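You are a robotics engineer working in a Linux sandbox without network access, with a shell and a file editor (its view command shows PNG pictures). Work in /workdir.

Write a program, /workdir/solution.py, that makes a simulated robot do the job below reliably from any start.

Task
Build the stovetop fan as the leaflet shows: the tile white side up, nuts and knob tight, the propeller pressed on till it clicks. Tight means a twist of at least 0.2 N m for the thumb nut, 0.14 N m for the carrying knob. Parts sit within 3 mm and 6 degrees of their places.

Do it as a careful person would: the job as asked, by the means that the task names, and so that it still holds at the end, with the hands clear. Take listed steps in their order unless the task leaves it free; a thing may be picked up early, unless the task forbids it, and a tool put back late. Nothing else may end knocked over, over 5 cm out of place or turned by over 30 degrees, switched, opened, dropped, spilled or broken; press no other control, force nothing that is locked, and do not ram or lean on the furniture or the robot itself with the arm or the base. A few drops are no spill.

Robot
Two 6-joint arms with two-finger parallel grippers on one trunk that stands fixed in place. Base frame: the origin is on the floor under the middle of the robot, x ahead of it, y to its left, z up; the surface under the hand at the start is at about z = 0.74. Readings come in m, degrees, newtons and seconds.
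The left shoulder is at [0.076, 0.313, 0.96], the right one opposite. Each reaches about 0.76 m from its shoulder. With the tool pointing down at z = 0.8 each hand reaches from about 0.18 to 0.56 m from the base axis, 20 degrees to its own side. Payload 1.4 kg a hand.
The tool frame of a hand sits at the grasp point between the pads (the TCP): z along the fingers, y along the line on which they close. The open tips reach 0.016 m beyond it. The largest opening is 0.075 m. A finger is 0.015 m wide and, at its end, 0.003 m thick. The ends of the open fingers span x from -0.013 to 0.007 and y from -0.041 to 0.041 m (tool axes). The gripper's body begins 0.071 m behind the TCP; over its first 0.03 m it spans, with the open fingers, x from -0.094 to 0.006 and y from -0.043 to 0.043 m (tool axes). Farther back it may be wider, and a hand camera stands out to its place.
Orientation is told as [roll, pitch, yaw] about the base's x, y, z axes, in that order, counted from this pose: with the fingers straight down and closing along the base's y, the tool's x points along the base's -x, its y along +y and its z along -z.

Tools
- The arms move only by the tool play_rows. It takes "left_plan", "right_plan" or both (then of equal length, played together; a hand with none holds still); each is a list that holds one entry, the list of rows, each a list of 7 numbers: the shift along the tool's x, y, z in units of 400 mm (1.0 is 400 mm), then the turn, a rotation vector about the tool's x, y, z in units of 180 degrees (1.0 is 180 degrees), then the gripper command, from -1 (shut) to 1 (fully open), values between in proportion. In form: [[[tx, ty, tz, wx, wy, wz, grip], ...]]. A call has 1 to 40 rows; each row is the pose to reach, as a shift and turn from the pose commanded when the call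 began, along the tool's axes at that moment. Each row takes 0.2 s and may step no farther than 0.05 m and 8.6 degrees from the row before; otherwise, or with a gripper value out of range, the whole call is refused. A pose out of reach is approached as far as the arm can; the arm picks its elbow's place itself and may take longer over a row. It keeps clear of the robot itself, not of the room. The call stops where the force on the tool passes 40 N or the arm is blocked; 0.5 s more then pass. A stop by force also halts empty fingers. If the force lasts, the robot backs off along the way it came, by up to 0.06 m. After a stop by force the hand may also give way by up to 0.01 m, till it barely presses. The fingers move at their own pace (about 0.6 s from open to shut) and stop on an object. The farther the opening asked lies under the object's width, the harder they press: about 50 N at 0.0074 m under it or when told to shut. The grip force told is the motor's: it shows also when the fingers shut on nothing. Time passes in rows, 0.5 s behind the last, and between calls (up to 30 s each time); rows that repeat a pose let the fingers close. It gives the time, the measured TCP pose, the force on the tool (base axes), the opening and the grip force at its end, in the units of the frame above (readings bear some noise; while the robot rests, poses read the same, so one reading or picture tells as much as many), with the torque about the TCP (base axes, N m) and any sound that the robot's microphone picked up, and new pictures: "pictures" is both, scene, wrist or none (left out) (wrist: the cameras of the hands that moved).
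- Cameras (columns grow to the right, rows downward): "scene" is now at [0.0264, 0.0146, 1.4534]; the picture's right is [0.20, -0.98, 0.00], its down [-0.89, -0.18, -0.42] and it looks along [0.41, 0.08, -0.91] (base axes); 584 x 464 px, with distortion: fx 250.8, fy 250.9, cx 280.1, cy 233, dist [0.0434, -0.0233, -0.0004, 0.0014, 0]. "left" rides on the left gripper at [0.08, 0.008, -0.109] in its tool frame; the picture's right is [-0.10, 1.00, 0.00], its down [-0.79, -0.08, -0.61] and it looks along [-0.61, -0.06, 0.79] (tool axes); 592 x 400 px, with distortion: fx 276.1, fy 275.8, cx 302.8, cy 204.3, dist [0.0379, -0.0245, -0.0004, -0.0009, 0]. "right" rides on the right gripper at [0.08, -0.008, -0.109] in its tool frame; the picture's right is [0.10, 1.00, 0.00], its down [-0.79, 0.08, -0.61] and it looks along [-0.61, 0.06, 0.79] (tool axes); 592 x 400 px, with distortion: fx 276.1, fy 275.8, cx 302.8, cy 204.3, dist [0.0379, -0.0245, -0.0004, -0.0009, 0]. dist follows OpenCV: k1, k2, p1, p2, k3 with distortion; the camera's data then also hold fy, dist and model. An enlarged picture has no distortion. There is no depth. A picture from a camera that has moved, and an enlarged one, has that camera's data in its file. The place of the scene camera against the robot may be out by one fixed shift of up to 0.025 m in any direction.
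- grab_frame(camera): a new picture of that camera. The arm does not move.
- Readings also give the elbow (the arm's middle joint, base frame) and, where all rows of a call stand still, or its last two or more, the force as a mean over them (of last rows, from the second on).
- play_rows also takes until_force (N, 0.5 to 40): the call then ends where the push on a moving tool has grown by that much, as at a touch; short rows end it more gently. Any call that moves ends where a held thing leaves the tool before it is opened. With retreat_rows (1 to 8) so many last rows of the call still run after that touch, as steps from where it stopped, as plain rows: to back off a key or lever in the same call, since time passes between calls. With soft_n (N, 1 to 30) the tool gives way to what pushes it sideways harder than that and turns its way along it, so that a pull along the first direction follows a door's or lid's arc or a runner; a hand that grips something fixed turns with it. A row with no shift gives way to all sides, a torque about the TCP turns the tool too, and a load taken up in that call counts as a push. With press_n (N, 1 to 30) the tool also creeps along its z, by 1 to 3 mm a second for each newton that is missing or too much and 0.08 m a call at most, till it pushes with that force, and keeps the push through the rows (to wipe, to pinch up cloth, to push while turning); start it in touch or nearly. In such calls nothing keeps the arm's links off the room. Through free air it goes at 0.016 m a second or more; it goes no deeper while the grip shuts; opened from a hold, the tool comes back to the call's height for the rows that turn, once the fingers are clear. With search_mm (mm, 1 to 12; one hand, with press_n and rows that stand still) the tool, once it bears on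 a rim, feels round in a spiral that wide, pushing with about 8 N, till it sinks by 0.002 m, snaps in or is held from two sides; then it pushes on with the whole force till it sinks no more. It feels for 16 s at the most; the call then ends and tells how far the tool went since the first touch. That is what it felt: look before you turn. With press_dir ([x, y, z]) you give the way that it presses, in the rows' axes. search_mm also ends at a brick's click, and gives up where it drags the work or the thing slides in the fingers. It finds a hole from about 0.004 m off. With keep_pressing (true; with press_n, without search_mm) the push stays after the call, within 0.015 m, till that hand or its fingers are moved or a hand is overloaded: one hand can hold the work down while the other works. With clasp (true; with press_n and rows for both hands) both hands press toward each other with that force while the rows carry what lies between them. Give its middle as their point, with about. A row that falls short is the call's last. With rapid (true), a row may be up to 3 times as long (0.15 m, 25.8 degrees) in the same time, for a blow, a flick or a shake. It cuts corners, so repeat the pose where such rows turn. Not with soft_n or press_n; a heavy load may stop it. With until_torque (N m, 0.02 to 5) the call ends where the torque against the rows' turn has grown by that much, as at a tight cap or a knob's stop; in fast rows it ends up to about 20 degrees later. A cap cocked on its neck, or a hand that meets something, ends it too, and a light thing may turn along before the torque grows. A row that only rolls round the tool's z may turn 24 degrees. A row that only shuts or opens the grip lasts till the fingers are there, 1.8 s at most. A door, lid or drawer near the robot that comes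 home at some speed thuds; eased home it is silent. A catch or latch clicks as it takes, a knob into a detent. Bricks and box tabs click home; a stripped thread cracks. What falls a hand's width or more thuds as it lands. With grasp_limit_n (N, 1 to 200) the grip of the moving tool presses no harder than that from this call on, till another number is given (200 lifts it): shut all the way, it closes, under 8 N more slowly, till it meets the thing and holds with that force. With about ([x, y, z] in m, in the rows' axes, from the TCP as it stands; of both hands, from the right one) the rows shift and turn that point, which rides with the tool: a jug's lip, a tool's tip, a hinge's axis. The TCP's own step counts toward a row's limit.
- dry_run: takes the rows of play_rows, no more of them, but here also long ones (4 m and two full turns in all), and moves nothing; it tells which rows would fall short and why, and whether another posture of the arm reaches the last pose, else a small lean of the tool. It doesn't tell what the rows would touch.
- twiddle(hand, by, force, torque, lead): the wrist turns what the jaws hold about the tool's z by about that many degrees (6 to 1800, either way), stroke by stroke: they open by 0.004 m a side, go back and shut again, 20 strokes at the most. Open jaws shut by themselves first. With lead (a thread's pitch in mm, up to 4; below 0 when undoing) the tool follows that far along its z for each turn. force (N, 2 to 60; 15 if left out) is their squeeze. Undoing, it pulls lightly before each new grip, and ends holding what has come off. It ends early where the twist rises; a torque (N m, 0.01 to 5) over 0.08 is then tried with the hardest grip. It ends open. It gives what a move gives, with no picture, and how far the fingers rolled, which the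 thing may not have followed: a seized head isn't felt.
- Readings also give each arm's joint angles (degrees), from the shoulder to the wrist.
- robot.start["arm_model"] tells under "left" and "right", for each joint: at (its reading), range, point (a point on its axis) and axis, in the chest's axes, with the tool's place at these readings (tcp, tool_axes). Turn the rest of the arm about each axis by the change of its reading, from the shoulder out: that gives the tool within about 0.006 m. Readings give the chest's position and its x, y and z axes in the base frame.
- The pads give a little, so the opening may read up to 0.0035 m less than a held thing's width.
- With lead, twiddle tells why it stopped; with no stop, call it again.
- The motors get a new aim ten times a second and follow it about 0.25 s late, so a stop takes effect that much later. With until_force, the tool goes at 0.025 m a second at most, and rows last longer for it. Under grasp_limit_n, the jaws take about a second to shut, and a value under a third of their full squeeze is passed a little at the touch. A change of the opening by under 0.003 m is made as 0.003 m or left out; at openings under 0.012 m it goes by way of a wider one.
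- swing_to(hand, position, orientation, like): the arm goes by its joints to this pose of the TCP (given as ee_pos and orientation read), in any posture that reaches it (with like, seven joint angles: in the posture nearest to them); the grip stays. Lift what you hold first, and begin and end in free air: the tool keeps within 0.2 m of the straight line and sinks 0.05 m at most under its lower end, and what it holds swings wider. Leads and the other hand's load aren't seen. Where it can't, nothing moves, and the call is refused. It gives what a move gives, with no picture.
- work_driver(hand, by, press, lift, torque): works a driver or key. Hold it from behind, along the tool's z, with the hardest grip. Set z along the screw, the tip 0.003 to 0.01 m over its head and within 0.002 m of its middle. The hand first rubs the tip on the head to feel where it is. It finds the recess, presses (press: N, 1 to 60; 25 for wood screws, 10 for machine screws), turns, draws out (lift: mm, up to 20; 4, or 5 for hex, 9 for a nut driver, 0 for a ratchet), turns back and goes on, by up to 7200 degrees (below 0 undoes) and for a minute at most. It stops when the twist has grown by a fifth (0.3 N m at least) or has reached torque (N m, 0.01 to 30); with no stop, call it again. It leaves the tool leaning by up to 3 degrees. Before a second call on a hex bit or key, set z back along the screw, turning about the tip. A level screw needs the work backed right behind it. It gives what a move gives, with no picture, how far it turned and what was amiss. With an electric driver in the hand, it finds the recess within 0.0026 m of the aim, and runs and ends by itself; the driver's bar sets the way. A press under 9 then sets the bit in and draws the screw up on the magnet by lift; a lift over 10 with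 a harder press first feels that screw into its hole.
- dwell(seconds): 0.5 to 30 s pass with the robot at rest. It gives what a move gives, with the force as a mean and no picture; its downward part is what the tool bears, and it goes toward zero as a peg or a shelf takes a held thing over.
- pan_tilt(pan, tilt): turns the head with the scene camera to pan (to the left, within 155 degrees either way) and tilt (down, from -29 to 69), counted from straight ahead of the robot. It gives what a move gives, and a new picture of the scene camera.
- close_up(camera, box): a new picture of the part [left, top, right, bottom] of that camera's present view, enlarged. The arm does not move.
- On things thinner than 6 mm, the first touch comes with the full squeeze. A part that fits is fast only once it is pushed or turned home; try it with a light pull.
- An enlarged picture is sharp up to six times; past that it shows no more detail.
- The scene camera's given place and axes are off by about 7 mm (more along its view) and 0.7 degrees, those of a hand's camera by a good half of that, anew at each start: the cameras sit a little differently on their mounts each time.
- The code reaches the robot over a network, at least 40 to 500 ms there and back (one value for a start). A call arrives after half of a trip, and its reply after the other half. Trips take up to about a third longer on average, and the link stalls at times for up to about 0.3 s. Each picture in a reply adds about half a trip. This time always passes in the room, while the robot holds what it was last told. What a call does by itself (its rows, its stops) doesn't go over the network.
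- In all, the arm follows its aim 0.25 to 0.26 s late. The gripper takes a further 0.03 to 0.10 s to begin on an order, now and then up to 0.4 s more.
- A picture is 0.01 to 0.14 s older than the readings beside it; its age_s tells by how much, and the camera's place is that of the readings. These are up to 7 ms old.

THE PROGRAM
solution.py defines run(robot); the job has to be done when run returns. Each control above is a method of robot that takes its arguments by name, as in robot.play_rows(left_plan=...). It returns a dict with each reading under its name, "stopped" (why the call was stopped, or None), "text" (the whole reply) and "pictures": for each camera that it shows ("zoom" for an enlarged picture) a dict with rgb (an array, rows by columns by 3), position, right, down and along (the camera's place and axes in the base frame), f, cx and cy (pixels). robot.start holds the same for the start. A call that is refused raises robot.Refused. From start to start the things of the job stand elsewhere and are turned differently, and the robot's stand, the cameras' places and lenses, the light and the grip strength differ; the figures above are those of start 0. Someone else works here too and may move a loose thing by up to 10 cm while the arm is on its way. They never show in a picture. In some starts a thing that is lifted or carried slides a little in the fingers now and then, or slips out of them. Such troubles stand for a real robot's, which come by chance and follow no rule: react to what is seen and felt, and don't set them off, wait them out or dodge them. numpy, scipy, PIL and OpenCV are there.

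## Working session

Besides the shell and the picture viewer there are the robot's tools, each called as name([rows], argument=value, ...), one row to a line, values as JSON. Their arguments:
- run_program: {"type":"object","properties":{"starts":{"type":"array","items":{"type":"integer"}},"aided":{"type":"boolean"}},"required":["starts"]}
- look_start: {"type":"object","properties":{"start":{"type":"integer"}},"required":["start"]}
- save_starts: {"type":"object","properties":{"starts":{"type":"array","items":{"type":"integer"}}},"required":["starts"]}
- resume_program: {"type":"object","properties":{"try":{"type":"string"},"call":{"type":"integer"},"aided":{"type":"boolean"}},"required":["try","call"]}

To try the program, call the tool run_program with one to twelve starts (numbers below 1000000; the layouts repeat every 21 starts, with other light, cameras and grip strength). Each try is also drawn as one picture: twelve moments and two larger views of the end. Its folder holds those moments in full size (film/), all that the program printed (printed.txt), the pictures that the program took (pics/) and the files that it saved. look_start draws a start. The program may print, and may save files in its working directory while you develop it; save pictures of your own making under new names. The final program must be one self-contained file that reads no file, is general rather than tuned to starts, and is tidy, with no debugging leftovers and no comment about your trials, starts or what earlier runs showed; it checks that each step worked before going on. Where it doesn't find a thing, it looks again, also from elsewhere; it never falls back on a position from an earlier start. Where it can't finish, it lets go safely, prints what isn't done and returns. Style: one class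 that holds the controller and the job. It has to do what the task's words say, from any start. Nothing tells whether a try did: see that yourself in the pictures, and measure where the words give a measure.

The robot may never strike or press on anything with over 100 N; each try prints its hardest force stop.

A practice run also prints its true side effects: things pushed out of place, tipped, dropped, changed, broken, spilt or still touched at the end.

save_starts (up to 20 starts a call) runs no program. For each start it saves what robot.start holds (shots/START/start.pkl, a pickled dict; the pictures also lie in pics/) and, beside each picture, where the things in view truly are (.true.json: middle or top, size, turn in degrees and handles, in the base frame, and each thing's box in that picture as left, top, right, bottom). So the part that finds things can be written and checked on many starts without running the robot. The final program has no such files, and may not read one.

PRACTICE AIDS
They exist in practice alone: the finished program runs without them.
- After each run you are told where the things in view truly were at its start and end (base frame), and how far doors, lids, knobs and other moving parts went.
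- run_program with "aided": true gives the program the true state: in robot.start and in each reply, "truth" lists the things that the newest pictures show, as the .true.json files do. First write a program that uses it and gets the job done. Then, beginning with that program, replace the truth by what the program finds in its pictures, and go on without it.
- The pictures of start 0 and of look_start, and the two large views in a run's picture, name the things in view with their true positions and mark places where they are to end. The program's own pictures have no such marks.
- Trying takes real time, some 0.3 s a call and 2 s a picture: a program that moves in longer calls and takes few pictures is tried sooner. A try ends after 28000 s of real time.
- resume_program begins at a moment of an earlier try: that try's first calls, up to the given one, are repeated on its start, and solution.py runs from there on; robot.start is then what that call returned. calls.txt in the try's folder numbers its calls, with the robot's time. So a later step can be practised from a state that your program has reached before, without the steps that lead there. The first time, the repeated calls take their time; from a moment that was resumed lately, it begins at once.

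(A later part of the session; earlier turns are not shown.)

```bash
cd /workdir && awk '/STEP 2 /,/STEP 3 /' runs/072_start31/log.txt | grep -E "setback|PICK|REVIEW|EXAM|TIP|MEAS|fit therm" | cut -c1-120 | head -40; ls runs/072_start31/fits | grep therm | sed -n '8,30p' | tr '\n' ' '
```

```text
[113 192s] PICK thermometer ('left', 285, 0) [502.9  179.28]
[116 201s]   fit thermometer q=0.09 at [485.18 199.87 742.5 ] yaw -1.4 tilt 0.5 d [-18.2   20.17   0.75   0.29   0.13  -
[116 201s] setback: the thermometer is not where it was
[143 213s]   fit thermometer q=0.33 at [843.37 237.34 739.43] yaw 6.4 tilt 0.2 d [ 5.74 -6.27 -0.57 -0.16 -0.15  6.42]
[143 213s]   fit thermometer- q=0.48 at [837.01 254.09 740.39] yaw -83.1 tilt 0.5 d [ -9.51 -14.22   0.39  -0.4    0.36 
[143 213s]   fit thermometer-- q=0.34 at [840.76 235.65 741.34] yaw -1.1 tilt 0.2 d [-2.14 -9.64  1.34  0.09  0.21 -1.15
[144 213s]   fit thermometer q=0.68 at [476.21 232.59 742.61] yaw 2.5 tilt 0.2 d [-0.4  -3.05  2.61  0.2  -0.09  2.45]
[144 213s]   fit thermometer- q=0.49 at [473.45 231.18 736.76] yaw -152.2 tilt 0.2 d [-1.66  0.84 -3.24  0.09 -0.23 27.8
[144 213s]   fit thermometer-- q=0.74 at [476.   232.48 741.97] yaw -2.8 tilt 0.0 d [-3.49 -4.8   1.97  0.03 -0.04 -2.77
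[144 213s] EXAMINE thermometer
[146 240s]   fit thermometer q=0.64 at [478.87 232.2  739.72] yaw -10.0 tilt 0.5 d [-0.22  0.35 -0.28 -0.12 -0.5  -9.97]
[146 240s]   fit thermometer- q=0.40 at [483.19 231.02 723.75] yaw 171.1 tilt 0.2 d [-14.45   3.69 -16.25   0.01   0.23 
[146 240s]   fit thermometer-- q=0.69 at [477.88 232.42 739.27] yaw -4.8 tilt 0.2 d [-6.59  1.87 -0.73  0.01  0.2  -4.8 
[148 246s]   fit thermometer q=0.75 at [478.62 232.19 739.89] yaw 2.5 tilt 0.3 d [ 0.69  2.05 -0.11 -0.29 -0.16  2.5 ]
[148 246s]   fit thermometer- q=0.54 at [481.14 228.87 724.23] yaw 127.3 tilt 0.2 d [ -8.77  11.14 -15.77   0.07   0.14 
[148 246s]   fit thermometer-- q=0.77 at [477.33 234.02 740.89] yaw -5.4 tilt 0.1 d [-3.8   8.34  0.89  0.05 -0.03 -5.39
[148 246s] PICK thermometer ('left', 345, 0) [478.62 232.19]
[151 252s]   fit thermometer q=0.58 at [478.31 230.72 740.45] yaw 2.5 tilt 0.3 d [-0.37 -1.46  0.55  0.43  0.41 -0.  ]
[153 254s]   fit thermometer q=0.63 at [478.4  230.14 740.76] yaw 2.5 tilt 0.3 d [ 0.07 -0.59  0.31 -0.19  0.06 -0.  ]
[155 257s]   fit thermometer q=0.69 at [478.79 230.23 741.29] yaw 2.5 tilt 0.2 d [ 0.39  0.08  0.53 -0.14 -0.17 -0.  ]
[157 259s]   fit thermometer q=0.65 at [478.13 230.85 743.82] yaw 2.5 tilt 1.1 d [-0.66  0.44  2.51 -0.14 -1.01 -0.13]
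[157 259s]   fit thermometer q=0.65 at [478.17 230.87 743.76] yaw 2.4 tilt 1.1 d [-0.62  0.46  2.44 -0.06 -1.03 -0.17]
[157 259s]   fit thermometer q=0.65 at [478.19 230.85 743.75] yaw 2.4 tilt 1.1 d [-0.61  0.44  2.44 -0.1  -1.06 -0.17]
[159 262s]   fit thermometer q=0.64 at [478.28 230.97 791.73] yaw 2.4 tilt 0.9 d [ 0.02 -0.02 -0.14 -0.01  0.09 -0.02]
[161 265s]   fit thermometer q=0.66 at [420.54 199.72 768.32] yaw -0.3 tilt 0.2 d [-0.04  0.05  0.19  0.04 -0.12  0.11]
[167 272s]   fit thermometer q=0.76 at [419.38 199.57 741.24] yaw -0.4 tilt 0.4 d [-0.19 -0.25  1.24 -0.34  0.17  0.  ]
[167 272s] PICK thermometer ('right', 30, 40) [419.38 199.57]
[172 289s]   fit thermometer q=0.72 at [418.37 204.66 743.6 ] yaw -0.4 tilt 1.0 d [-1.05  5.07  2.39  1.34 -0.35 -0.  ]
[174 291s]   fit thermometer q=0.73 at [417.29 205.5  743.46] yaw -0.4 tilt 1.1 d [-1.09  0.83 -0.15  0.12  0.09  0.  ]
[176 293s]   fit thermometer q=0.83 at [419.01 203.84 743.47] yaw -0.4 tilt 1.0 d [ 1.73 -1.65  0.04 -0.12  0.15 -0.  ]
[178 295s]   fit thermometer q=0.83 at [419.33 203.79 743.75] yaw -0.4 tilt 1.0 d [ 0.32 -0.04  0.28 -0.02 -0.04 -0.  ]
[180 297s]   fit thermometer q=0.82 at [419.59 203.66 743.71] yaw -0.4 tilt 1.0 d [ 0.26 -0.12 -0.04 -0.01  0.03 -0.  ]
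[182 299s]   fit thermometer q=0.82 at [419.52 203.57 743.62] yaw -0.4 tilt 0.9 d [-0.07 -0.09 -0.09 -0.04 -0.02 -0.  ]
[184 301s]   fit thermometer q=0.83 at [419.5  203.5  743.67] yaw -0.4 tilt 0.9 d [-0.02 -0.07  0.06  0.01  0.02 -0.  ]
[186 302s]   fit thermometer q=0.82 at [417.57 205.3  743.98] yaw -0.8 tilt 0.9 d [-0.67 -0.2   0.33  0.51 -0.04 -0.16]
[188 305s]   fit thermometer q=0.84 at [409.87 197.   780.34] yaw -1.0 tilt 1.0 d [ 0.15  0.1  -0.06 -0.   -0.07  0.04]
[191 314s]   fit thermometer q=0.79 at [304.04 -23.96 773.41] yaw 29.6 tilt 1.0 d [-0.02 -0.03  0.    0.01 -0.04 -0.01]
[194 318s]   fit thermometer q=0.72 at [309.65 -19.16 761.76] yaw 29.4 tilt 7.3 d [ 0.11 -0.04 -0.02 -0.03 -0.17  0.06]
[197 321s]   fit thermometer q=0.73 at [312.62 -15.58 757.14] yaw 29.5 tilt 8.4 d [ 0.03  0.02 -0.   -0.02 -0.03  0.02]
[200 323s]   fit thermometer q=0.72 at [310.79 -18.11 750.79] yaw 29.5 tilt 7.8 d [ 0.41  0.3  -0.07  0.28 -0.37 -0.05]
0116_thermometer0.jpg 0143_thermometer--0.jpg 0143_thermometer-0.jpg 0143_thermometer0.jpg 0144_thermometer--0.jpg 0144_thermometer-0.jpg 0144_thermometer0.jpg 0146_thermometer--0.jpg 0146_thermometer-0.jpg 0146_thermometer0.jpg 0148_thermometer--0.jpg 0148_thermometer-0.jpg 0148_thermometer0.jpg 0151_thermometer0.jpg 0153_thermometer0.jpg 0155_thermometer0.jpg 0157_thermometer0.jpg 0159_thermometer0.jpg 0161_thermometer0.jpg 0167_thermometer0.jpg 0172_thermometer0.jpg 0174_thermometer0.jpg 0176_thermometer0.jpg 
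```

```bash
cd /workdir; wc -l src/*.py; cat mk.sh; cat ed.py; cat src/k_motion.py
```

```text
    82 src/a_geometry.py
   143 src/b_shapes.py
   148 src/c_parts.py
   229 src/d_vision.py
    76 src/e_arms.py
   107 src/f_gripper.py
   241 src/k_motion.py
   236 src/l_looking.py
   261 src/m_handling.py
   236 src/n_fitting.py
    91 src/o_a_screwing.py
    99 src/o_z_pressing.py
   119 src/p_job.py
  2068 total
#!/bin/bash
cd /workdir; python3 - "$@" <<'P'
import sys,glob
parts=[open(f).read().rstrip('\n') for f in sorted(glob.glob('src/*.py'))]
out=''
for p in parts: out+=('' if not out else '\n\n' if p.startswith('    ') else '\n\n\n')+p
open('built.py','w').write(out+'\n')
for f in sys.argv[1:]: out+='\n\n\n'+open(f).read()
open('solution.py','w').write(out.rstrip('\n')+'\n')
P
def sub(f,a,b,c=1):
    f=f if '.' in f else next(__import__('glob').iglob(f'src/{f}_*.py'))
    s=open(f).read(); assert a in s,(f,a); open(f,'w').write(s.replace(a,b) if c==0 else s.replace(a,b,c))
def setfn(f,name,new):
    """replace the def called name (method or function) by new text"""
    import re
    f=f if '.' in f else next(__import__('glob').iglob(f'src/{f}_*.py'))
    s=open(f).read();m=re.search(r'^( *)def '+name+r'\(',s,re.M);assert m,(f,name);ind=m.group(1)
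    e=re.search(r'\n+(?= {0,%d}\S)'%len(ind),s[m.end():]);end=m.end()+e.start() if e else len(s.rstrip('\n'))
    new=new.strip('\n')
    open(f,'w').write(s[:m.start()]+new+s[end:] if new else s[:m.start()].rstrip('\n')+s[end:])
SEEN = .45    # the share of a part's edges that must be found
SITE = standing(345, 20, -45)    # the fan is built here, facing the right arm
ABEAM = standing(345, 20, 5)    # and turned between the arms for the propeller
SPOTS = np.array([(x, y) for x in range(260, 541, 40) for y in range(-480, 481, 40)
                  if 270 < np.hypot(x - 60, abs(y) - 300) < 545], float)    # where parts may be put down
IN_REACH = np.hypot(MAP_POINTS[..., 0] - 60, np.abs(MAP_POINTS[..., 1]) - 300) < 800
DOUBTS = np.r_[np.tile([1.5, 1.5, 1.5, 2.5, 2.5, 4], 2), 15, 15, 15, .5, .5, .5]
FAN_ROOM = moved(union(solid(rectangle(-85, 85, -97, 60), 0, 115), solid(square(45), 0, 210)), SITE)["solids"]
THREAD, PITCH = 6.0, 1.0    # how far over its seat a nut or the knob meets the thread, and how far a turn takes it
SWEEP_STEP = 5
RESISTING = .21    # N m: above the twist that the wrist reads on a free thread
PRESS = 12.0    # N: what keeps the fan from turning on the table
TILTS = (0, 10, 20, 30, 35, 40, 45, 50, 55, 60, 70)


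def descent(sweep):
    """How far one stroke along these poses takes a part down its thread."""
    return SWEEP_STEP * (len(sweep) - 1) / 360 * PITCH


class Setback(Exception):
    """A move or a look did not work out."""


class FanBuilder:
    """Holds the controller and the job."""

    def __init__(self, robot):
        self.robot = robot
        self.random, self.setbacks = np.random.default_rng(0), 0
        self.arms = {side: SimpleNamespace(side=side, offsets=np.zeros(6), opening=OPEN, load=None, looks=1,
                                           sag=np.zeros(6), moves=np.full(6, 2), strain=np.zeros(6)) for side in SIDES}
        self.front, self.rear = self.arms["right"], self.arms["left"]
        self.note(robot.start)
        self.cameras = {name: make_picture(raw) for name, raw in robot.start["pictures"].items()}
        for side, arm in self.arms.items():
            arm.aim = arm.q
            arm.mount = arm.told_mount = inv(arm.read) @ self.cameras[side]["pose"]
        self.head_error, self.head_doubt = np.eye(4), 20
        self.head = SimpleNamespace(side="scene")
        self.views, self.places, self.seats, self.viewers = [], [], {}, []
        self.fallen, self.handled = set(), None    # the names of parts that may have fallen over, and of the last one taken
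        self.parts = [SimpleNamespace(name=name, kind=kind, shape=kind.shape, pose=None, hand=None, fitted=False,
                                      height=THREAD, twist=0)
                      for name, kind in KINDS.items() for _ in range(2 if name in ("spacer", "nut") else 1)]
        self.foot, _, self.block, *_ = self.parts
        self.clutter, self.ground = [np.array([[0, 0, 1, -TABLE - 120]])], None

    # ------------------------------------------------------------ moving

    def call(self, tool, **arguments):
        reply = getattr(self.robot, tool)(**arguments)
        self.note(reply)
        return reply

    def note(self, reply):
        for side, arm in self.arms.items():
            if side + "_ee_pos" in reply:
                arm.read = read_pose(reply, side)
                arm.q = inverse(side, arm.read)
                arm.width = reply[side + "_width"] * 1000
                arm.force, arm.torque = np.array(reply[side + "_ft_force"]), np.array(reply[side + "_wrist_torque"])

    def tool(self, arm, q=None):
        """Where the tool truly is at these joint readings."""
        q = arm.q if q is None else q
        return forward(arm.side, q + arm.offsets)

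    def joints(self, arm, pose):
        """The joint readings at which the tool is truly at this pose."""
        return inverse(arm.side, pose) - arm.offsets

    def rows(self, arm, aims, openings):
        back = inv(forward(arm.side, arm.aim))
        return [[*map(float, to_twist(back @ forward(arm.side, aim)) / np.repeat([400, 180], 3)), opening / OPEN * 2 - 1]
                for aim, opening in zip(aims, openings)]

    def send(self, arm, aims, openings=None, **options):
        """Commands these joint angles, one set a row. Gives the reason if the arm was stopped."""
        openings = [arm.opening] * len(aims) if openings is None else openings
        for k in range(0, len(aims), 40):
            plan = {arm.side + "_plan": [self.rows(arm, aims[k:k + 40], openings[k:k + 40])]}
            reply = self.call("play_rows", **plan, **options)
            arm.aim, arm.opening = aims[k:k + 40][-1], openings[k:k + 40][-1]
            if any("out of reach" in name for name in reply):
                self.anchor(arm)
                return "out of reach"
            if reply["stopped"]:
                arm.aim = arm.q
                return reply["stopped"]
        return None

    def insist(self, arm, aims, openings=None):
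        reason = self.send(arm, aims, openings)
        if reason:
            raise Setback(f"the {arm.side} arm was stopped: {reason}")

    def give(self, arm, q, point):
        """By how many degrees the joints give way to a newton along each of the base's axes at a point of the tool."""
        shifts = self.tool(arm, q)[:3, :3] @ jacobian(arm.side, q + arm.offsets, point)[:3]
        return np.degrees(shifts.T) / 1000 / STIFFNESS[:, None]

    def allowance(self, arm, q):
        """How far beyond q the joints must aim, for their sag, their load and the push that they are to give."""
        part = arm.load
        if part is None or not part.kind.weight:
            return arm.strain - arm.sag
        return arm.strain - arm.sag + self.give(arm, q, apply(part.in_hand, part.kind.middle)) @ Z * part.kind.weight

    def lead(self, arm, path, pace, last=None, aim=None):
        """The aims that take the joints along a path in spite of their friction and sag."""
        def steps(a, b, share):
            twist = to_twist(inv(forward(arm.side, a)) @ forward(arm.side, b))
            size = max(np.linalg.norm(twist[:3]) / 40, np.linalg.norm(twist[3:]) / 7, np.abs(b - a).max() / 6)
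            return int(size / share) + 1

        last, aims = (arm.q, [arm.aim]) if last is None else (last, [aim])
        for q in path:
            ahead = play(q) * np.sign(q - last) * (np.abs(q - last) > .02) + self.allowance(arm, q)
            for aim in within_limits(np.linspace(last, q, steps(last, q, pace) + 1)[1:] + ahead):
                aims += list(np.linspace(aims[-1], aim, steps(aims[-1], aim, 1) + 1)[1:])
            last = q
        return aims[1:]

    def follow(self, arm, path, pace=.7, free=True):
        """Moves along a path of joint angles. What a move in free air ends off tells the sag."""
        start, before, aims = arm.q, [arm.q, *path][-2], self.lead(arm, path, pace)
        self.insist(arm, aims + [aims[-1]] * 2 + [within_limits(path[-1] + self.allowance(arm, path[-1]))])
        if free and joint_margin(path[-1]) > 2 and path[-1][2] > 55:
            telling = (np.abs(path[-1] - before) > .2) | (np.abs(path[-1] - start) < .02)
            arm.moves = np.minimum(arm.moves, 1 if np.abs(path[-1] - start).max() > 25 else 2) + telling
            arm.sag = np.clip(arm.sag + (arm.q - path[-1]) * telling / np.maximum(arm.moves, 1), -3.5, 3.5)

    def line(self, arm, start, goal):
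        twist = to_twist(inv(start) @ goal)
        count = int(max(np.linalg.norm(twist[:3]) / 15, np.linalg.norm(twist[3:]) / 8)) + 1
        return [self.joints(arm, blend(start, goal, (k + 1) / count)) for k in range(count)]

    def slide(self, arm, goal, pace=.4, free=True):
        """Moves the tool along a straight line."""
        self.follow(arm, self.line(arm, self.tool(arm), goal), pace, free)

    def nudge(self, arm, goal, point, weights, free=True, movable=1):
        """A small correction with those joints that do more good than their scatter does harm. The
        weights tell how much shifts and turns at that point of the tool matter, in the base's axes."""
        now = self.tool(arm) @ shift(*point)
        axes = weights @ np.kron(np.eye(2), now[:3, :3])
        error = axes @ to_twist(inv(now) @ goal @ shift(*point))
        effect = axes @ jacobian(arm.side, arm.q + arm.offsets, point) * movable
        choices = []
        for used in list(map(np.array, itertools.product((False, True), repeat=6)))[1:]:
            step = np.linalg.lstsq(effect * used, error, rcond=None)[0] * used
            choices.append((np.sum((error - effect @ step) ** 2) + np.sum((effect * used * SCATTER) ** 2), step))
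        self.follow(arm, [arm.q + min(choices, key=lambda choice: choice[0])[1]], .4, free)

    def bear(self, arm, force, point):
        """From its next move on, the arm aims beyond its path so as to push with that force at a point of its tool."""
        arm.strain = self.give(arm, arm.q, point) @ force

    def grip(self, arm, opening):
        self.send(arm, [arm.aim], [opening])

    def ease(self, arm):
        """Takes the strain off the arm."""
        arm.strain = np.zeros(6)
        self.send(arm, self.lead(arm, [arm.q], 1))

    def let_go(self, arm, opening):
        self.ease(arm)
        self.grip(arm, opening)

    def obstacles(self, without=(), margin=0, more=()):
        """The table and, grown by the margin, what stands on it."""
        solids = [*TRUNK["solids"], *self.clutter, *more]
        for part in self.parts:
            if part.pose is not None and part.hand is None and not any(part is other for other in without):
                solids += [planes @ inv(part.pose) for planes in part.shape["solids"]]
        return pack([TABLE_TOP] + [planes - [0, 0, 0, margin] for planes in solids])

    def other(self, arm):
        return self.rear if arm is self.front else self.front

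    def balls(self, arm):
        balls = gripper_balls(max(arm.width, arm.opening))
        return balls if arm.load is None else np.r_[balls, part_balls(arm.load.shape, arm.load.in_hand)]

    def room(self, arm):
        """A function that tells how much room the arm would have at given joint angles."""
        other, balls, obstacles = self.other(arm), self.balls(arm), self.obstacles()
        others = arm_balls(other.side, other.q + other.offsets, self.balls(other))

        def room_at(q):
            placed = arm_balls(arm.side, q + arm.offsets, balls)
            return min(clearance(placed, obstacles), gap(placed, others) - 45)

        return room_at

    def route(self, arm, start, goal):
        """Joint angles by way of which the arm gets from start to goal without touching anything."""
        room = self.room(arm)
        ends = [(end, room(end) - 2) for end in (start, goal)]

        def is_free(path, spare):
            for a, b in zip(path, path[1:]):
                for q in np.linspace(a, b, int(np.abs(b - a).max() / 2.5) + 2):
                    if room(q) < min(spare, *(least + spare / 50 * np.abs(q - end).max() for end, least in ends)):
                        return False
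            return True

        for attempt in range(400):
            vias = []
            for end in (start, goal):
                up, back = self.random.random(2) * min(250, 6 * attempt) * (.3 if attempt % 3 == 2 else 1)
                tool = forward(arm.side, end)
                inward = unit((shoulder(arm.side) - tool[:3, 3]) * [1, 1, 0])
                aside = self.random.normal(0, np.clip(attempt - 30, 0, 50), 3)
                vias.append(within_limits(inverse(arm.side, shift(*Z * up + inward * back / 2 + aside) @ tool)))
            if attempt > 60 and attempt % 2:
                vias.insert(1, within_limits(np.mean(vias, 0) + self.random.normal(0, 20, 6)))
            if is_free([start, *vias, goal], np.interp(attempt, (80, 300), (22, 3))):
                return [*vias, goal] if attempt else [goal]
        raise Setback(f"the {arm.side} arm finds no free way")

    def travel(self, arm, goal):
        self.follow(arm, self.route(arm, arm.q, self.joints(arm, goal)), .5 if arm.load else .8)

    def anchor(self, arm):
        """In free air: commands the present pose anew, so that the command is known again."""
        pose = forward(arm.side, arm.q)
        orientation = Rotation.from_matrix((pose @ DOWN)[:3, :3]).as_euler("xyz", degrees=True)
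        arm.aim = arm.q
        try:
            self.call("swing_to", hand=arm.side, position=list(pose[:3, 3] / 1000), orientation=list(orientation))
        except self.robot.Refused:
            pass

    def park(self, arm):
        sign = SIDES[arm.side]
        goal = shift(170, 490 * sign, 950) @ pointing(60 * sign, 10)
        if np.abs(self.joints(arm, goal) - arm.q).max() > 8:
            self.travel(arm, goal)
```

```bash
cd /workdir; cat src/l_looking.py src/p_job.py
```

```text
    # ------------------------------------------------------------ looking

    def camera(self, name):
        """That camera's whole view as it is now, without a new picture."""
        if name == "scene":
            return dict(self.cameras[name], pose=self.cameras[name]["pose"] @ self.head_error)
        return dict(self.cameras[name], pose=self.tool(self.arms[name]) @ self.arms[name].mount)

    def zoom(self, name, points, margin):
        """An enlarged picture of these points and of a margin round them."""
        view = self.camera(name)
        pixels, depth = project(view, points)
        size, spare = view["size"], (margin * view["f"] / depth)[:, None]
        low, high = np.clip((pixels - spare).min(0), 0, size), np.clip((pixels + spare).max(0), 0, size)
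        half = size * np.clip(np.max((high - low) / size), 1 / 6, .98) / 2
        middle = np.clip((low + high) / 2, half, size - half)
        reply = self.call("close_up", camera=name, box=[int(v) for v in (*(middle - half), *(middle + half))])
        picture = make_picture(reply["pictures"]["zoom"])
        if name in self.arms:    # the camera's given pose tells the joint angles with less noise than the readings
            arm = self.arms[name]
            arm.looks += 1
            arm.told_mount = blend(arm.told_mount, inv(arm.read) @ picture["pose"], 1 / min(arm.looks, 12))
            arm.q = inverse(name, picture["pose"] @ inv(arm.told_mount))
        pose = self.camera(name)["pose"]
        hands = [moved(gripper_shape(arm.width), inv(pose) @ self.tool(arm))["solids"][:-1] for arm in self.arms.values()]
        return dict(picture, pose=pose, hands=sum(hands, []))

    def blockers(self, without=()):
        """The solids, other than the hands, that may hide something."""
        solids = TRUNK["solids"][:1]
        for part in self.parts:
            if part.pose is not None and not any(part is other for other in without):
                pose = part.pose if part.hand is None else self.tool(part.hand) @ part.in_hand
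                solids += [planes @ inv(pose) for planes in part.shape["solids"]]
        return solids

    def find_mount(self, arm):
        """Finds where the hand's camera truly sits from the outline of the fingers."""
        for azimuth in (0, -30, 30):
            self.travel(arm, shift(200, 300 * SIDES[arm.side], 950) @ pointing(azimuth, 10))
            self.grip(arm, 50)
            outline, tool = finger_outline(arm.width), self.tool(arm)
            picture = dict(self.zoom(arm.side, apply(tool, outline["point"]), 10), hands=[])
            guesses = [tool @ shift(*arm.mount[:3, 2] * depth) for depth in range(-18, 19, 6)]
            pose, quality = search_pose(outline, guesses, [picture], leeway([8, 8, 8, .15, .15, .15]), reach=12)
            if quality > .6:
                arm.mount = inv(pose) @ picture["pose"]
                return
        raise Setback(f"the {arm.side} camera does not show the fingers")

    def viewpoint(self, arm, point, swing, tilt, nearest):
        """A free pose from which the hand's camera looks at the point, or None."""
        room, azimuth = self.room(arm), heading(point - shoulder(arm.side)) + swing
        for distance, more in itertools.product(np.arange(nearest, 420, 30), (0, 10, 20, 30)):
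            pose = shift(*point) @ pointing(azimuth, tilt + more) @ shift(*-apply(arm.mount, [0, 0, distance]))
            q = self.joints(arm, pose)
            if joint_margin(q) > 2 and room(q) > 30:
                return pose
        return None

    def visit(self, arm, viewpoint):
        """Goes to a viewpoint and takes the fingers out of the picture."""
        self.travel(arm, viewpoint)
        if arm.opening < OPEN:
            self.grip(arm, OPEN)

    def survey(self):
        """Parks the arms and finds the parts and the leaflet with the scene camera."""
        for arm in self.arms.values():
            self.park(arm)
        corners = [[[x + dx, y + dy, TABLE] for dx in (0, 340) for dy in (0, 320)]
                   for x in (200, 540) for y in range(-640, 640, 320)]
        chart = table_map([self.zoom("scene", np.array(points), 8) for points in corners])
        ground = cv2.fillConvexPoly(np.zeros(chart.shape[:2], np.uint8), largest_patch(chart[..., 0] < .1), 1)
        sheet = largest_patch((chart[..., 0] > .12) & (chart[..., 2] > .2) & (ground > 0))
        self.clutter = []
        if cv2.contourArea(sheet) > 100 ** 2:
            cv2.fillConvexPoly(ground, sheet, 0)
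            self.clutter = leaflet_solids(MAP_CORNER - sheet[:, ::-1])
        self.ground = cv2.erode(ground, np.ones((9, 9)))
        before = [(part.name, part.kind, part.pose) for part in self.parts if part.pose is not None]
        self.fallen |= {part.name for part in self.parts if part.pose is None and self.places}
        for part in self.parts:
            part.pose = part.pose if part.fitted else None
        for part in sorted(self.parts, key=lambda part: part.name in self.fallen):
            if not part.fitted or part is self.foot and not self.sight(part, "scene", 8):
                self.spot(part, "scene", chart)
        for name, kind, pose in before:    # what does not show now may be hidden where it last was
            twins = sorted((part for part in self.parts if part.name == name), key=lambda part: part.pose is not None)
            if twins[0].pose is None and all(part.pose is None or np.abs(part.pose - pose)[:2, 3].max() > 15 for part in twins):
                self.lay(twins[0], kind, pose)

    def lay(self, part, kind, pose):
        """Notes how and where a part lies."""
        part.shape = part.shape if kind is part.kind else kind.shape
        part.kind, part.pose = kind, pose

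    def search(self, part):
        """Looks for a part with the hands' cameras, over one stretch of the table after another."""
        self.fallen.add(part.name)
        for arm in self.arms.values():
            self.park(self.other(arm))
            for x, y in ((420, 60), (620, 130), (620, 380), (380, 330)):
                point = np.array([x, y * SIDES[arm.side], TABLE])
                tool = self.viewpoint(arm, point, 0, 10, 330)
                if tool is not None:
                    self.visit(arm, tool)
                    self.spot(part, arm.side, table_map([self.zoom(arm.side, point[None], 400)]))
                    if part.pose is not None:
                        return
        raise Setback(f"the {part.name} is not to be seen")

    def spot(self, part, name, chart):
        """Tries the likeliest patches of that camera's map for the part, and notes its pose, or None."""
        eye, taken = self.camera(name)["pose"][:3, 3], np.zeros_like(self.ground)
        for other in self.parts:
            if other is not part and other.pose is not None:
                cv2.fillConvexPoly(taken, cv2.convexHull(map_pixels(apply(other.pose, other.shape["point"]), eye)), 1)
        allowed = (self.ground > cv2.dilate(taken, np.ones((7, 7)))) & IN_REACH
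        kinds = LYING[part.name] if part.name in self.fallen else [KINDS[part.name]]
        best = (.42 if name == "scene" else .55, kinds[0], None)
        for kind in kinds[:2]:
            for point in colour_spots(chart, allowed, kind.colour, kind.spread, kind.size, 4):
                if best[0] < .66:
                    best = max(best, *self.recognise(part, kinds, name, point), key=lambda fit: fit[0])
        self.lay(part, *best[1:])

    def recognise(self, part, kinds, name, toward):
        """Looks toward a point for the part. For each kind that it may lie as, gives the share of edges
        found, that kind and the pose."""
        picture, fits = self.zoom(name, toward[None], part.kind.size + 20), []
        eye = picture["pose"][:3, 3]
        for kind in kinds:
            point = eye + (toward - eye) * (TABLE + kind.middle[2] - eye[2]) / (toward[2] - eye[2])
            guesses = [shift(*point) @ turn(Z, yaw) @ shift(*-kind.middle)
                       for yaw in np.arange(0, max(kind.period, 1), 8 if kind.size > 50 else 12)]
            pose, quality = search_pose(part.shape if part is self.foot else kind.shape, guesses, [picture],
                                        leeway([50, 50, self.head_doubt, .5, .5, 10]), self.blockers([part]),
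                                        reach=8 + kind.size / 4, tries=8, level=TABLE)
            if kind.white is not None and kind.white != is_white(picture, apply(pose, Z * kind.top)):
                quality -= .15
            fits.append((quality, kind, pose))
        return fits

    def sight(self, part, name, reach, stiffness=None):
        """Looks at a standing part and notes its pose. Gives the picture if the part showed in it."""
        picture = self.zoom(name, apply(part.pose, part.shape["point"]), reach + 3)
        stiffness = leeway([30, 30, 2.5, .7, .7, 10 if part.kind.period else .01]) if stiffness is None else stiffness
        yaws = np.linspace(-1, 1, 2 * int(reach / 8) + 1) * reach / 3 if part.kind.period and reach >= 8 else [0]
        guesses = [part.pose @ turn(Z, yaw) for yaw in yaws]
        pose, quality = search_pose(part.shape, guesses, [picture], stiffness, self.blockers([part]), reach, 5,
                                    part.pose[2, 3])
        if quality < SEEN:
            return None
        part.pose = pose
        return picture

    def approach(self, part, arm, reach):
        """Looks at the part that the hand is about to take; if it is not there, it counts as lost."""
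        picture = self.sight(part, arm.side, reach)
        if picture is None:
            part.pose = None
            raise Setback(f"the {part.name} is not where it was")
        return picture

    def walk_round(self, part):
        """Takes a hand's camera to one close view of the part after another; yields the arm each time."""
        arms = sorted(self.arms.values(), key=lambda arm: np.linalg.norm(part.pose[:3, 3] - shoulder(arm.side)))
        for arm, swing in itertools.product(arms, (0, -40, 40)):
            tool = self.viewpoint(arm, apply(part.pose, part.kind.middle), swing, 10, 200)
            if tool is not None:
                self.park(self.other(arm))
                self.visit(arm, tool)
                yield arm

    def examine(self, part):
        """Finds out from close by how a part lies that may have fallen."""
        point, totals = apply(part.pose, part.kind.middle), 0
        for arm in self.walk_round(part) if len(LYING[part.name]) > 1 else ():
            fits = self.recognise(part, LYING[part.name], arm.side, point)
            totals = totals + np.array([fit[0] for fit in fits])
            self.lay(part, *fits[np.argmax(totals)][1:])
            if np.ptp(np.sort(totals)[-2:]) > .14:
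                break

    def find_front(self, block):
        """Only its pocket tells the block's front from its back: looks for that till it is sure."""
        evidence = 0
        for arm in self.walk_round(block):
            picture = self.approach(block, arm, 22)
            for sign, yaw in ((1, 0), (-1, 180)):
                evidence += sign * pocket_evidence(block.shape, block.pose @ turn(Z, yaw), picture, self.blockers([block]))
            if abs(evidence) > 8:
                break
        block.pose = block.pose @ turn(Z, 180 * (evidence < 0))

    def calibrate(self):
        """Looks at the foot with all cameras, and works out by how much the joint readings and the
        scene camera's given pose are off."""
        foot, place = self.foot, len(self.places)
        free = leeway([50, 50, 50, 5, 5, 10])
        if self.sight(foot, "scene", 15, leeway([50, 50, 50, 1, 1, 10])):
            self.views.append((place, None, self.cameras["scene"]["pose"], inv(self.camera("scene")["pose"]) @ foot.pose))
        self.places.append(foot.pose[:, :])
        self.adjust()
        for arm in self.arms.values():
            seen = 0
            for swing, tilt in ((0, 0), (-40, 0), (40, 0), (0, 25), (-30, 20), (30, 20)):
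                pose = self.viewpoint(arm, apply(foot.pose, foot.kind.middle), swing, tilt, 240)
                if pose is None or seen >= (2 if place else 4):
                    continue
                self.visit(arm, pose)
                if self.sight(foot, arm.side, 12 if seen or place else 45, free):
                    self.views.append((place, arm, arm.q, inv(self.camera(arm.side)["pose"]) @ foot.pose))
                    self.adjust()
                    seen += 1
            self.park(arm)

    def adjust(self):
        """Fits the joints' offsets, the scene camera's error and the foot's places to all views."""
        def unpack(values):
            self.arms["left"].offsets, self.arms["right"].offsets = values[:6], values[6:12]
            self.head_error = from_twist(values[12:18])
            return [standing(*place) for place in values[18:].reshape(-1, 3)]

        def misfit(values):
            places, misses = unpack(values), [values[:18] / DOUBTS]
            for place, arm, reading, seen in self.views:
                camera = reading @ self.head_error if arm is None else self.tool(arm, reading) @ arm.mount
                spread = [1.5, 1.5, 4, 1, 1, .4] if arm is None else [1, 1, 1, .35, .35, .3]
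                misses.append(to_twist(inv(places[place]) @ camera @ seen) / spread)
            return np.concatenate(misses)

        guess = np.r_[np.zeros(18), np.ravel([[*pose[:2, 3], heading(pose[:3, 0])] for pose in self.places])]
        self.places = unpack(least_squares(misfit, guess, loss="soft_l1", f_scale=2).x)
        self.foot.pose, self.head_doubt = self.places[-1], 4
    # ------------------------------------------------------------ the job

    def get_ready(self):
        """Finds out where the cameras and the tools truly are, and where the parts lie."""
        for arm in self.arms.values():
            self.find_mount(arm)
        self.cameras["scene"] = make_picture(self.call("pan_tilt", pan=0, tilt=55)["pictures"]["scene"])
        self.survey()
        if self.foot.pose is None:
            self.search(self.foot)
        self.calibrate()
        self.survey()

    def choose(self, name):
        """The loose part of that name that lies on the fan already, or else nearest to it."""
        return min((part for part in self.parts if part.name == name),
                   key=lambda part: np.inf if part.pose is None else np.linalg.norm((part.pose - self.foot.pose)[:2, 3]))

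    def review(self, part, seat, travel):
        """After a setback: looks whether a part that was let go on the fan, or is lost, sits in its place."""
        seat = seat @ shift(z=travel / 2)
        error = self.measure(None, part, seat)
        part.pose = None if error is None else self.foot.pose @ seat @ error
        part.fitted = error is not None and is_seated(part.kind, error, travel / 2)

    def fit(self, name, seat, place, *details, torque=0, site=SITE):
        """Places a part of that name by the given means, tightens it if it has a thread, checks it, and
        counts it to the fan from then on."""
        fan, part, arm, travel = self.foot, self.choose(name), None, THREAD if torque else 0
        if part.fitted or part.pose is None:
            self.review(part, seat, travel)
        if not part.fitted:
            self.shove(site)
            self.make_ready(part)
            part.height, part.twist = travel, 0
            arm = place(part, seat @ shift(z=travel), *details)
            if torque:
                self.confirm(arm, part, seat @ shift(z=travel))
        if torque:
            arm = self.screw_down(part, seat, torque)
        self.seats[name] = self.confirm(arm, part, seat)
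        fan.shape = union(fan.shape, moved(part.shape, self.seats[name]))
        self.parts = [other for other in self.parts if other is not part]

    def steps(self):
        """The leaflet's steps, by name."""
        def spacer(x):
            self.fit("spacer", shift(x, 0, 74), self.insert, 29, (0, 10, 20))

        def nut(x):
            self.fit("nut", shift(x, 0, 90.6), self.insert, 7, (30, 35, 40), [self.front.side], 2.5, torque=.43)

        return {
            "finding the parts": self.get_ready,
            "the foot": self.set_up_foot,
            "the thermometer": lambda: self.fit("thermometer", shift(0, -58, 8), self.lean_in, 5, (35, 40), 7, 1, -Y),
            "the tile": lambda: self.fit("tile", shift(0, 0, 73.4), self.lean_in, 2.9, (0, 10, 20), 4.5, -3.5),
            "the first spacer": lambda: spacer(60),
            "the second spacer": lambda: spacer(-60),
            "the finned block": lambda: self.fit("block", shift(0, 0, 84), self.insert, 19, (0, 10, 20), [self.rear.side]),
            "the first thumb nut": lambda: nut(-60),
            "the second thumb nut": lambda: nut(60),
            "the knob": lambda: self.fit("knob", self.seats["block"] @ shift(z=91.5), self.insert, 3.2, (0, 10),
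                                         SIDES, 2.5, torque=.34),
            "the motor": lambda: self.fit("motor", self.seats["block"] @ shift(0, -26.4, 39.6), self.slot_in, 28.2, (40, 45)),
            "the propeller": lambda: self.fit("propeller", self.seats["motor"] @ shift(0, -31.5, 15) @ turn(X, 90),
                                              self.press_on, site=ABEAM),
        }

    def free_hands(self):
        """Puts down what the hands hold, and draws them back."""
        self.viewers = []
        for arm in self.arms.values():
            part = arm.load
            self.ease(arm)
            if part is not None and arm.width < 3:
                part.pose, part.hand, arm.load, arm.sag = None, None, None, arm.bare_sag
        for arm in sorted(self.arms.values(), key=lambda arm: arm.load is None):
            if arm.load is not None:
                self.slide(arm, shift(*35 * (self.tool(arm) @ arm.load.in_hand)[:3, 2]) @ self.tool(arm), free=False)
            elif self.room(arm)(arm.q) < 20 or self.tool(arm)[2, 3] < TABLE + 120:
                self.grip(arm, min(OPEN, arm.width + 12))
                self.withdraw(arm)
        for arm in self.arms.values():
            if arm.load is not None:
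                self.park(self.other(arm))
                self.put(arm.load, self.plan_hop(arm.load, [arm.load.way])[1])

    def attempt(self, task):
        """Does a task; after a setback, frees the hands, looks round and tries again. Tells whether it worked."""
        for self.setbacks in range(8):
            try:
                if self.setbacks:
                    self.free_hands()
                    self.survey()
                task()
                return True
            except (Setback, self.robot.Refused) as setback:
                print(f"setback: {setback}")
                self.fallen.add(self.handled)
        return False

    def clear_away(self):
        self.free_hands()
        for arm in self.arms.values():
            self.park(arm)

    def build(self):
        left = self.steps()
        for name, step in list(left.items()):
            if not self.attempt(step):
                break
            del left[name]
        self.attempt(self.clear_away)
        print("not done: " + ", ".join(left) if left else "the fan is built")


def run(robot):
    FanBuilder(robot).build()
```

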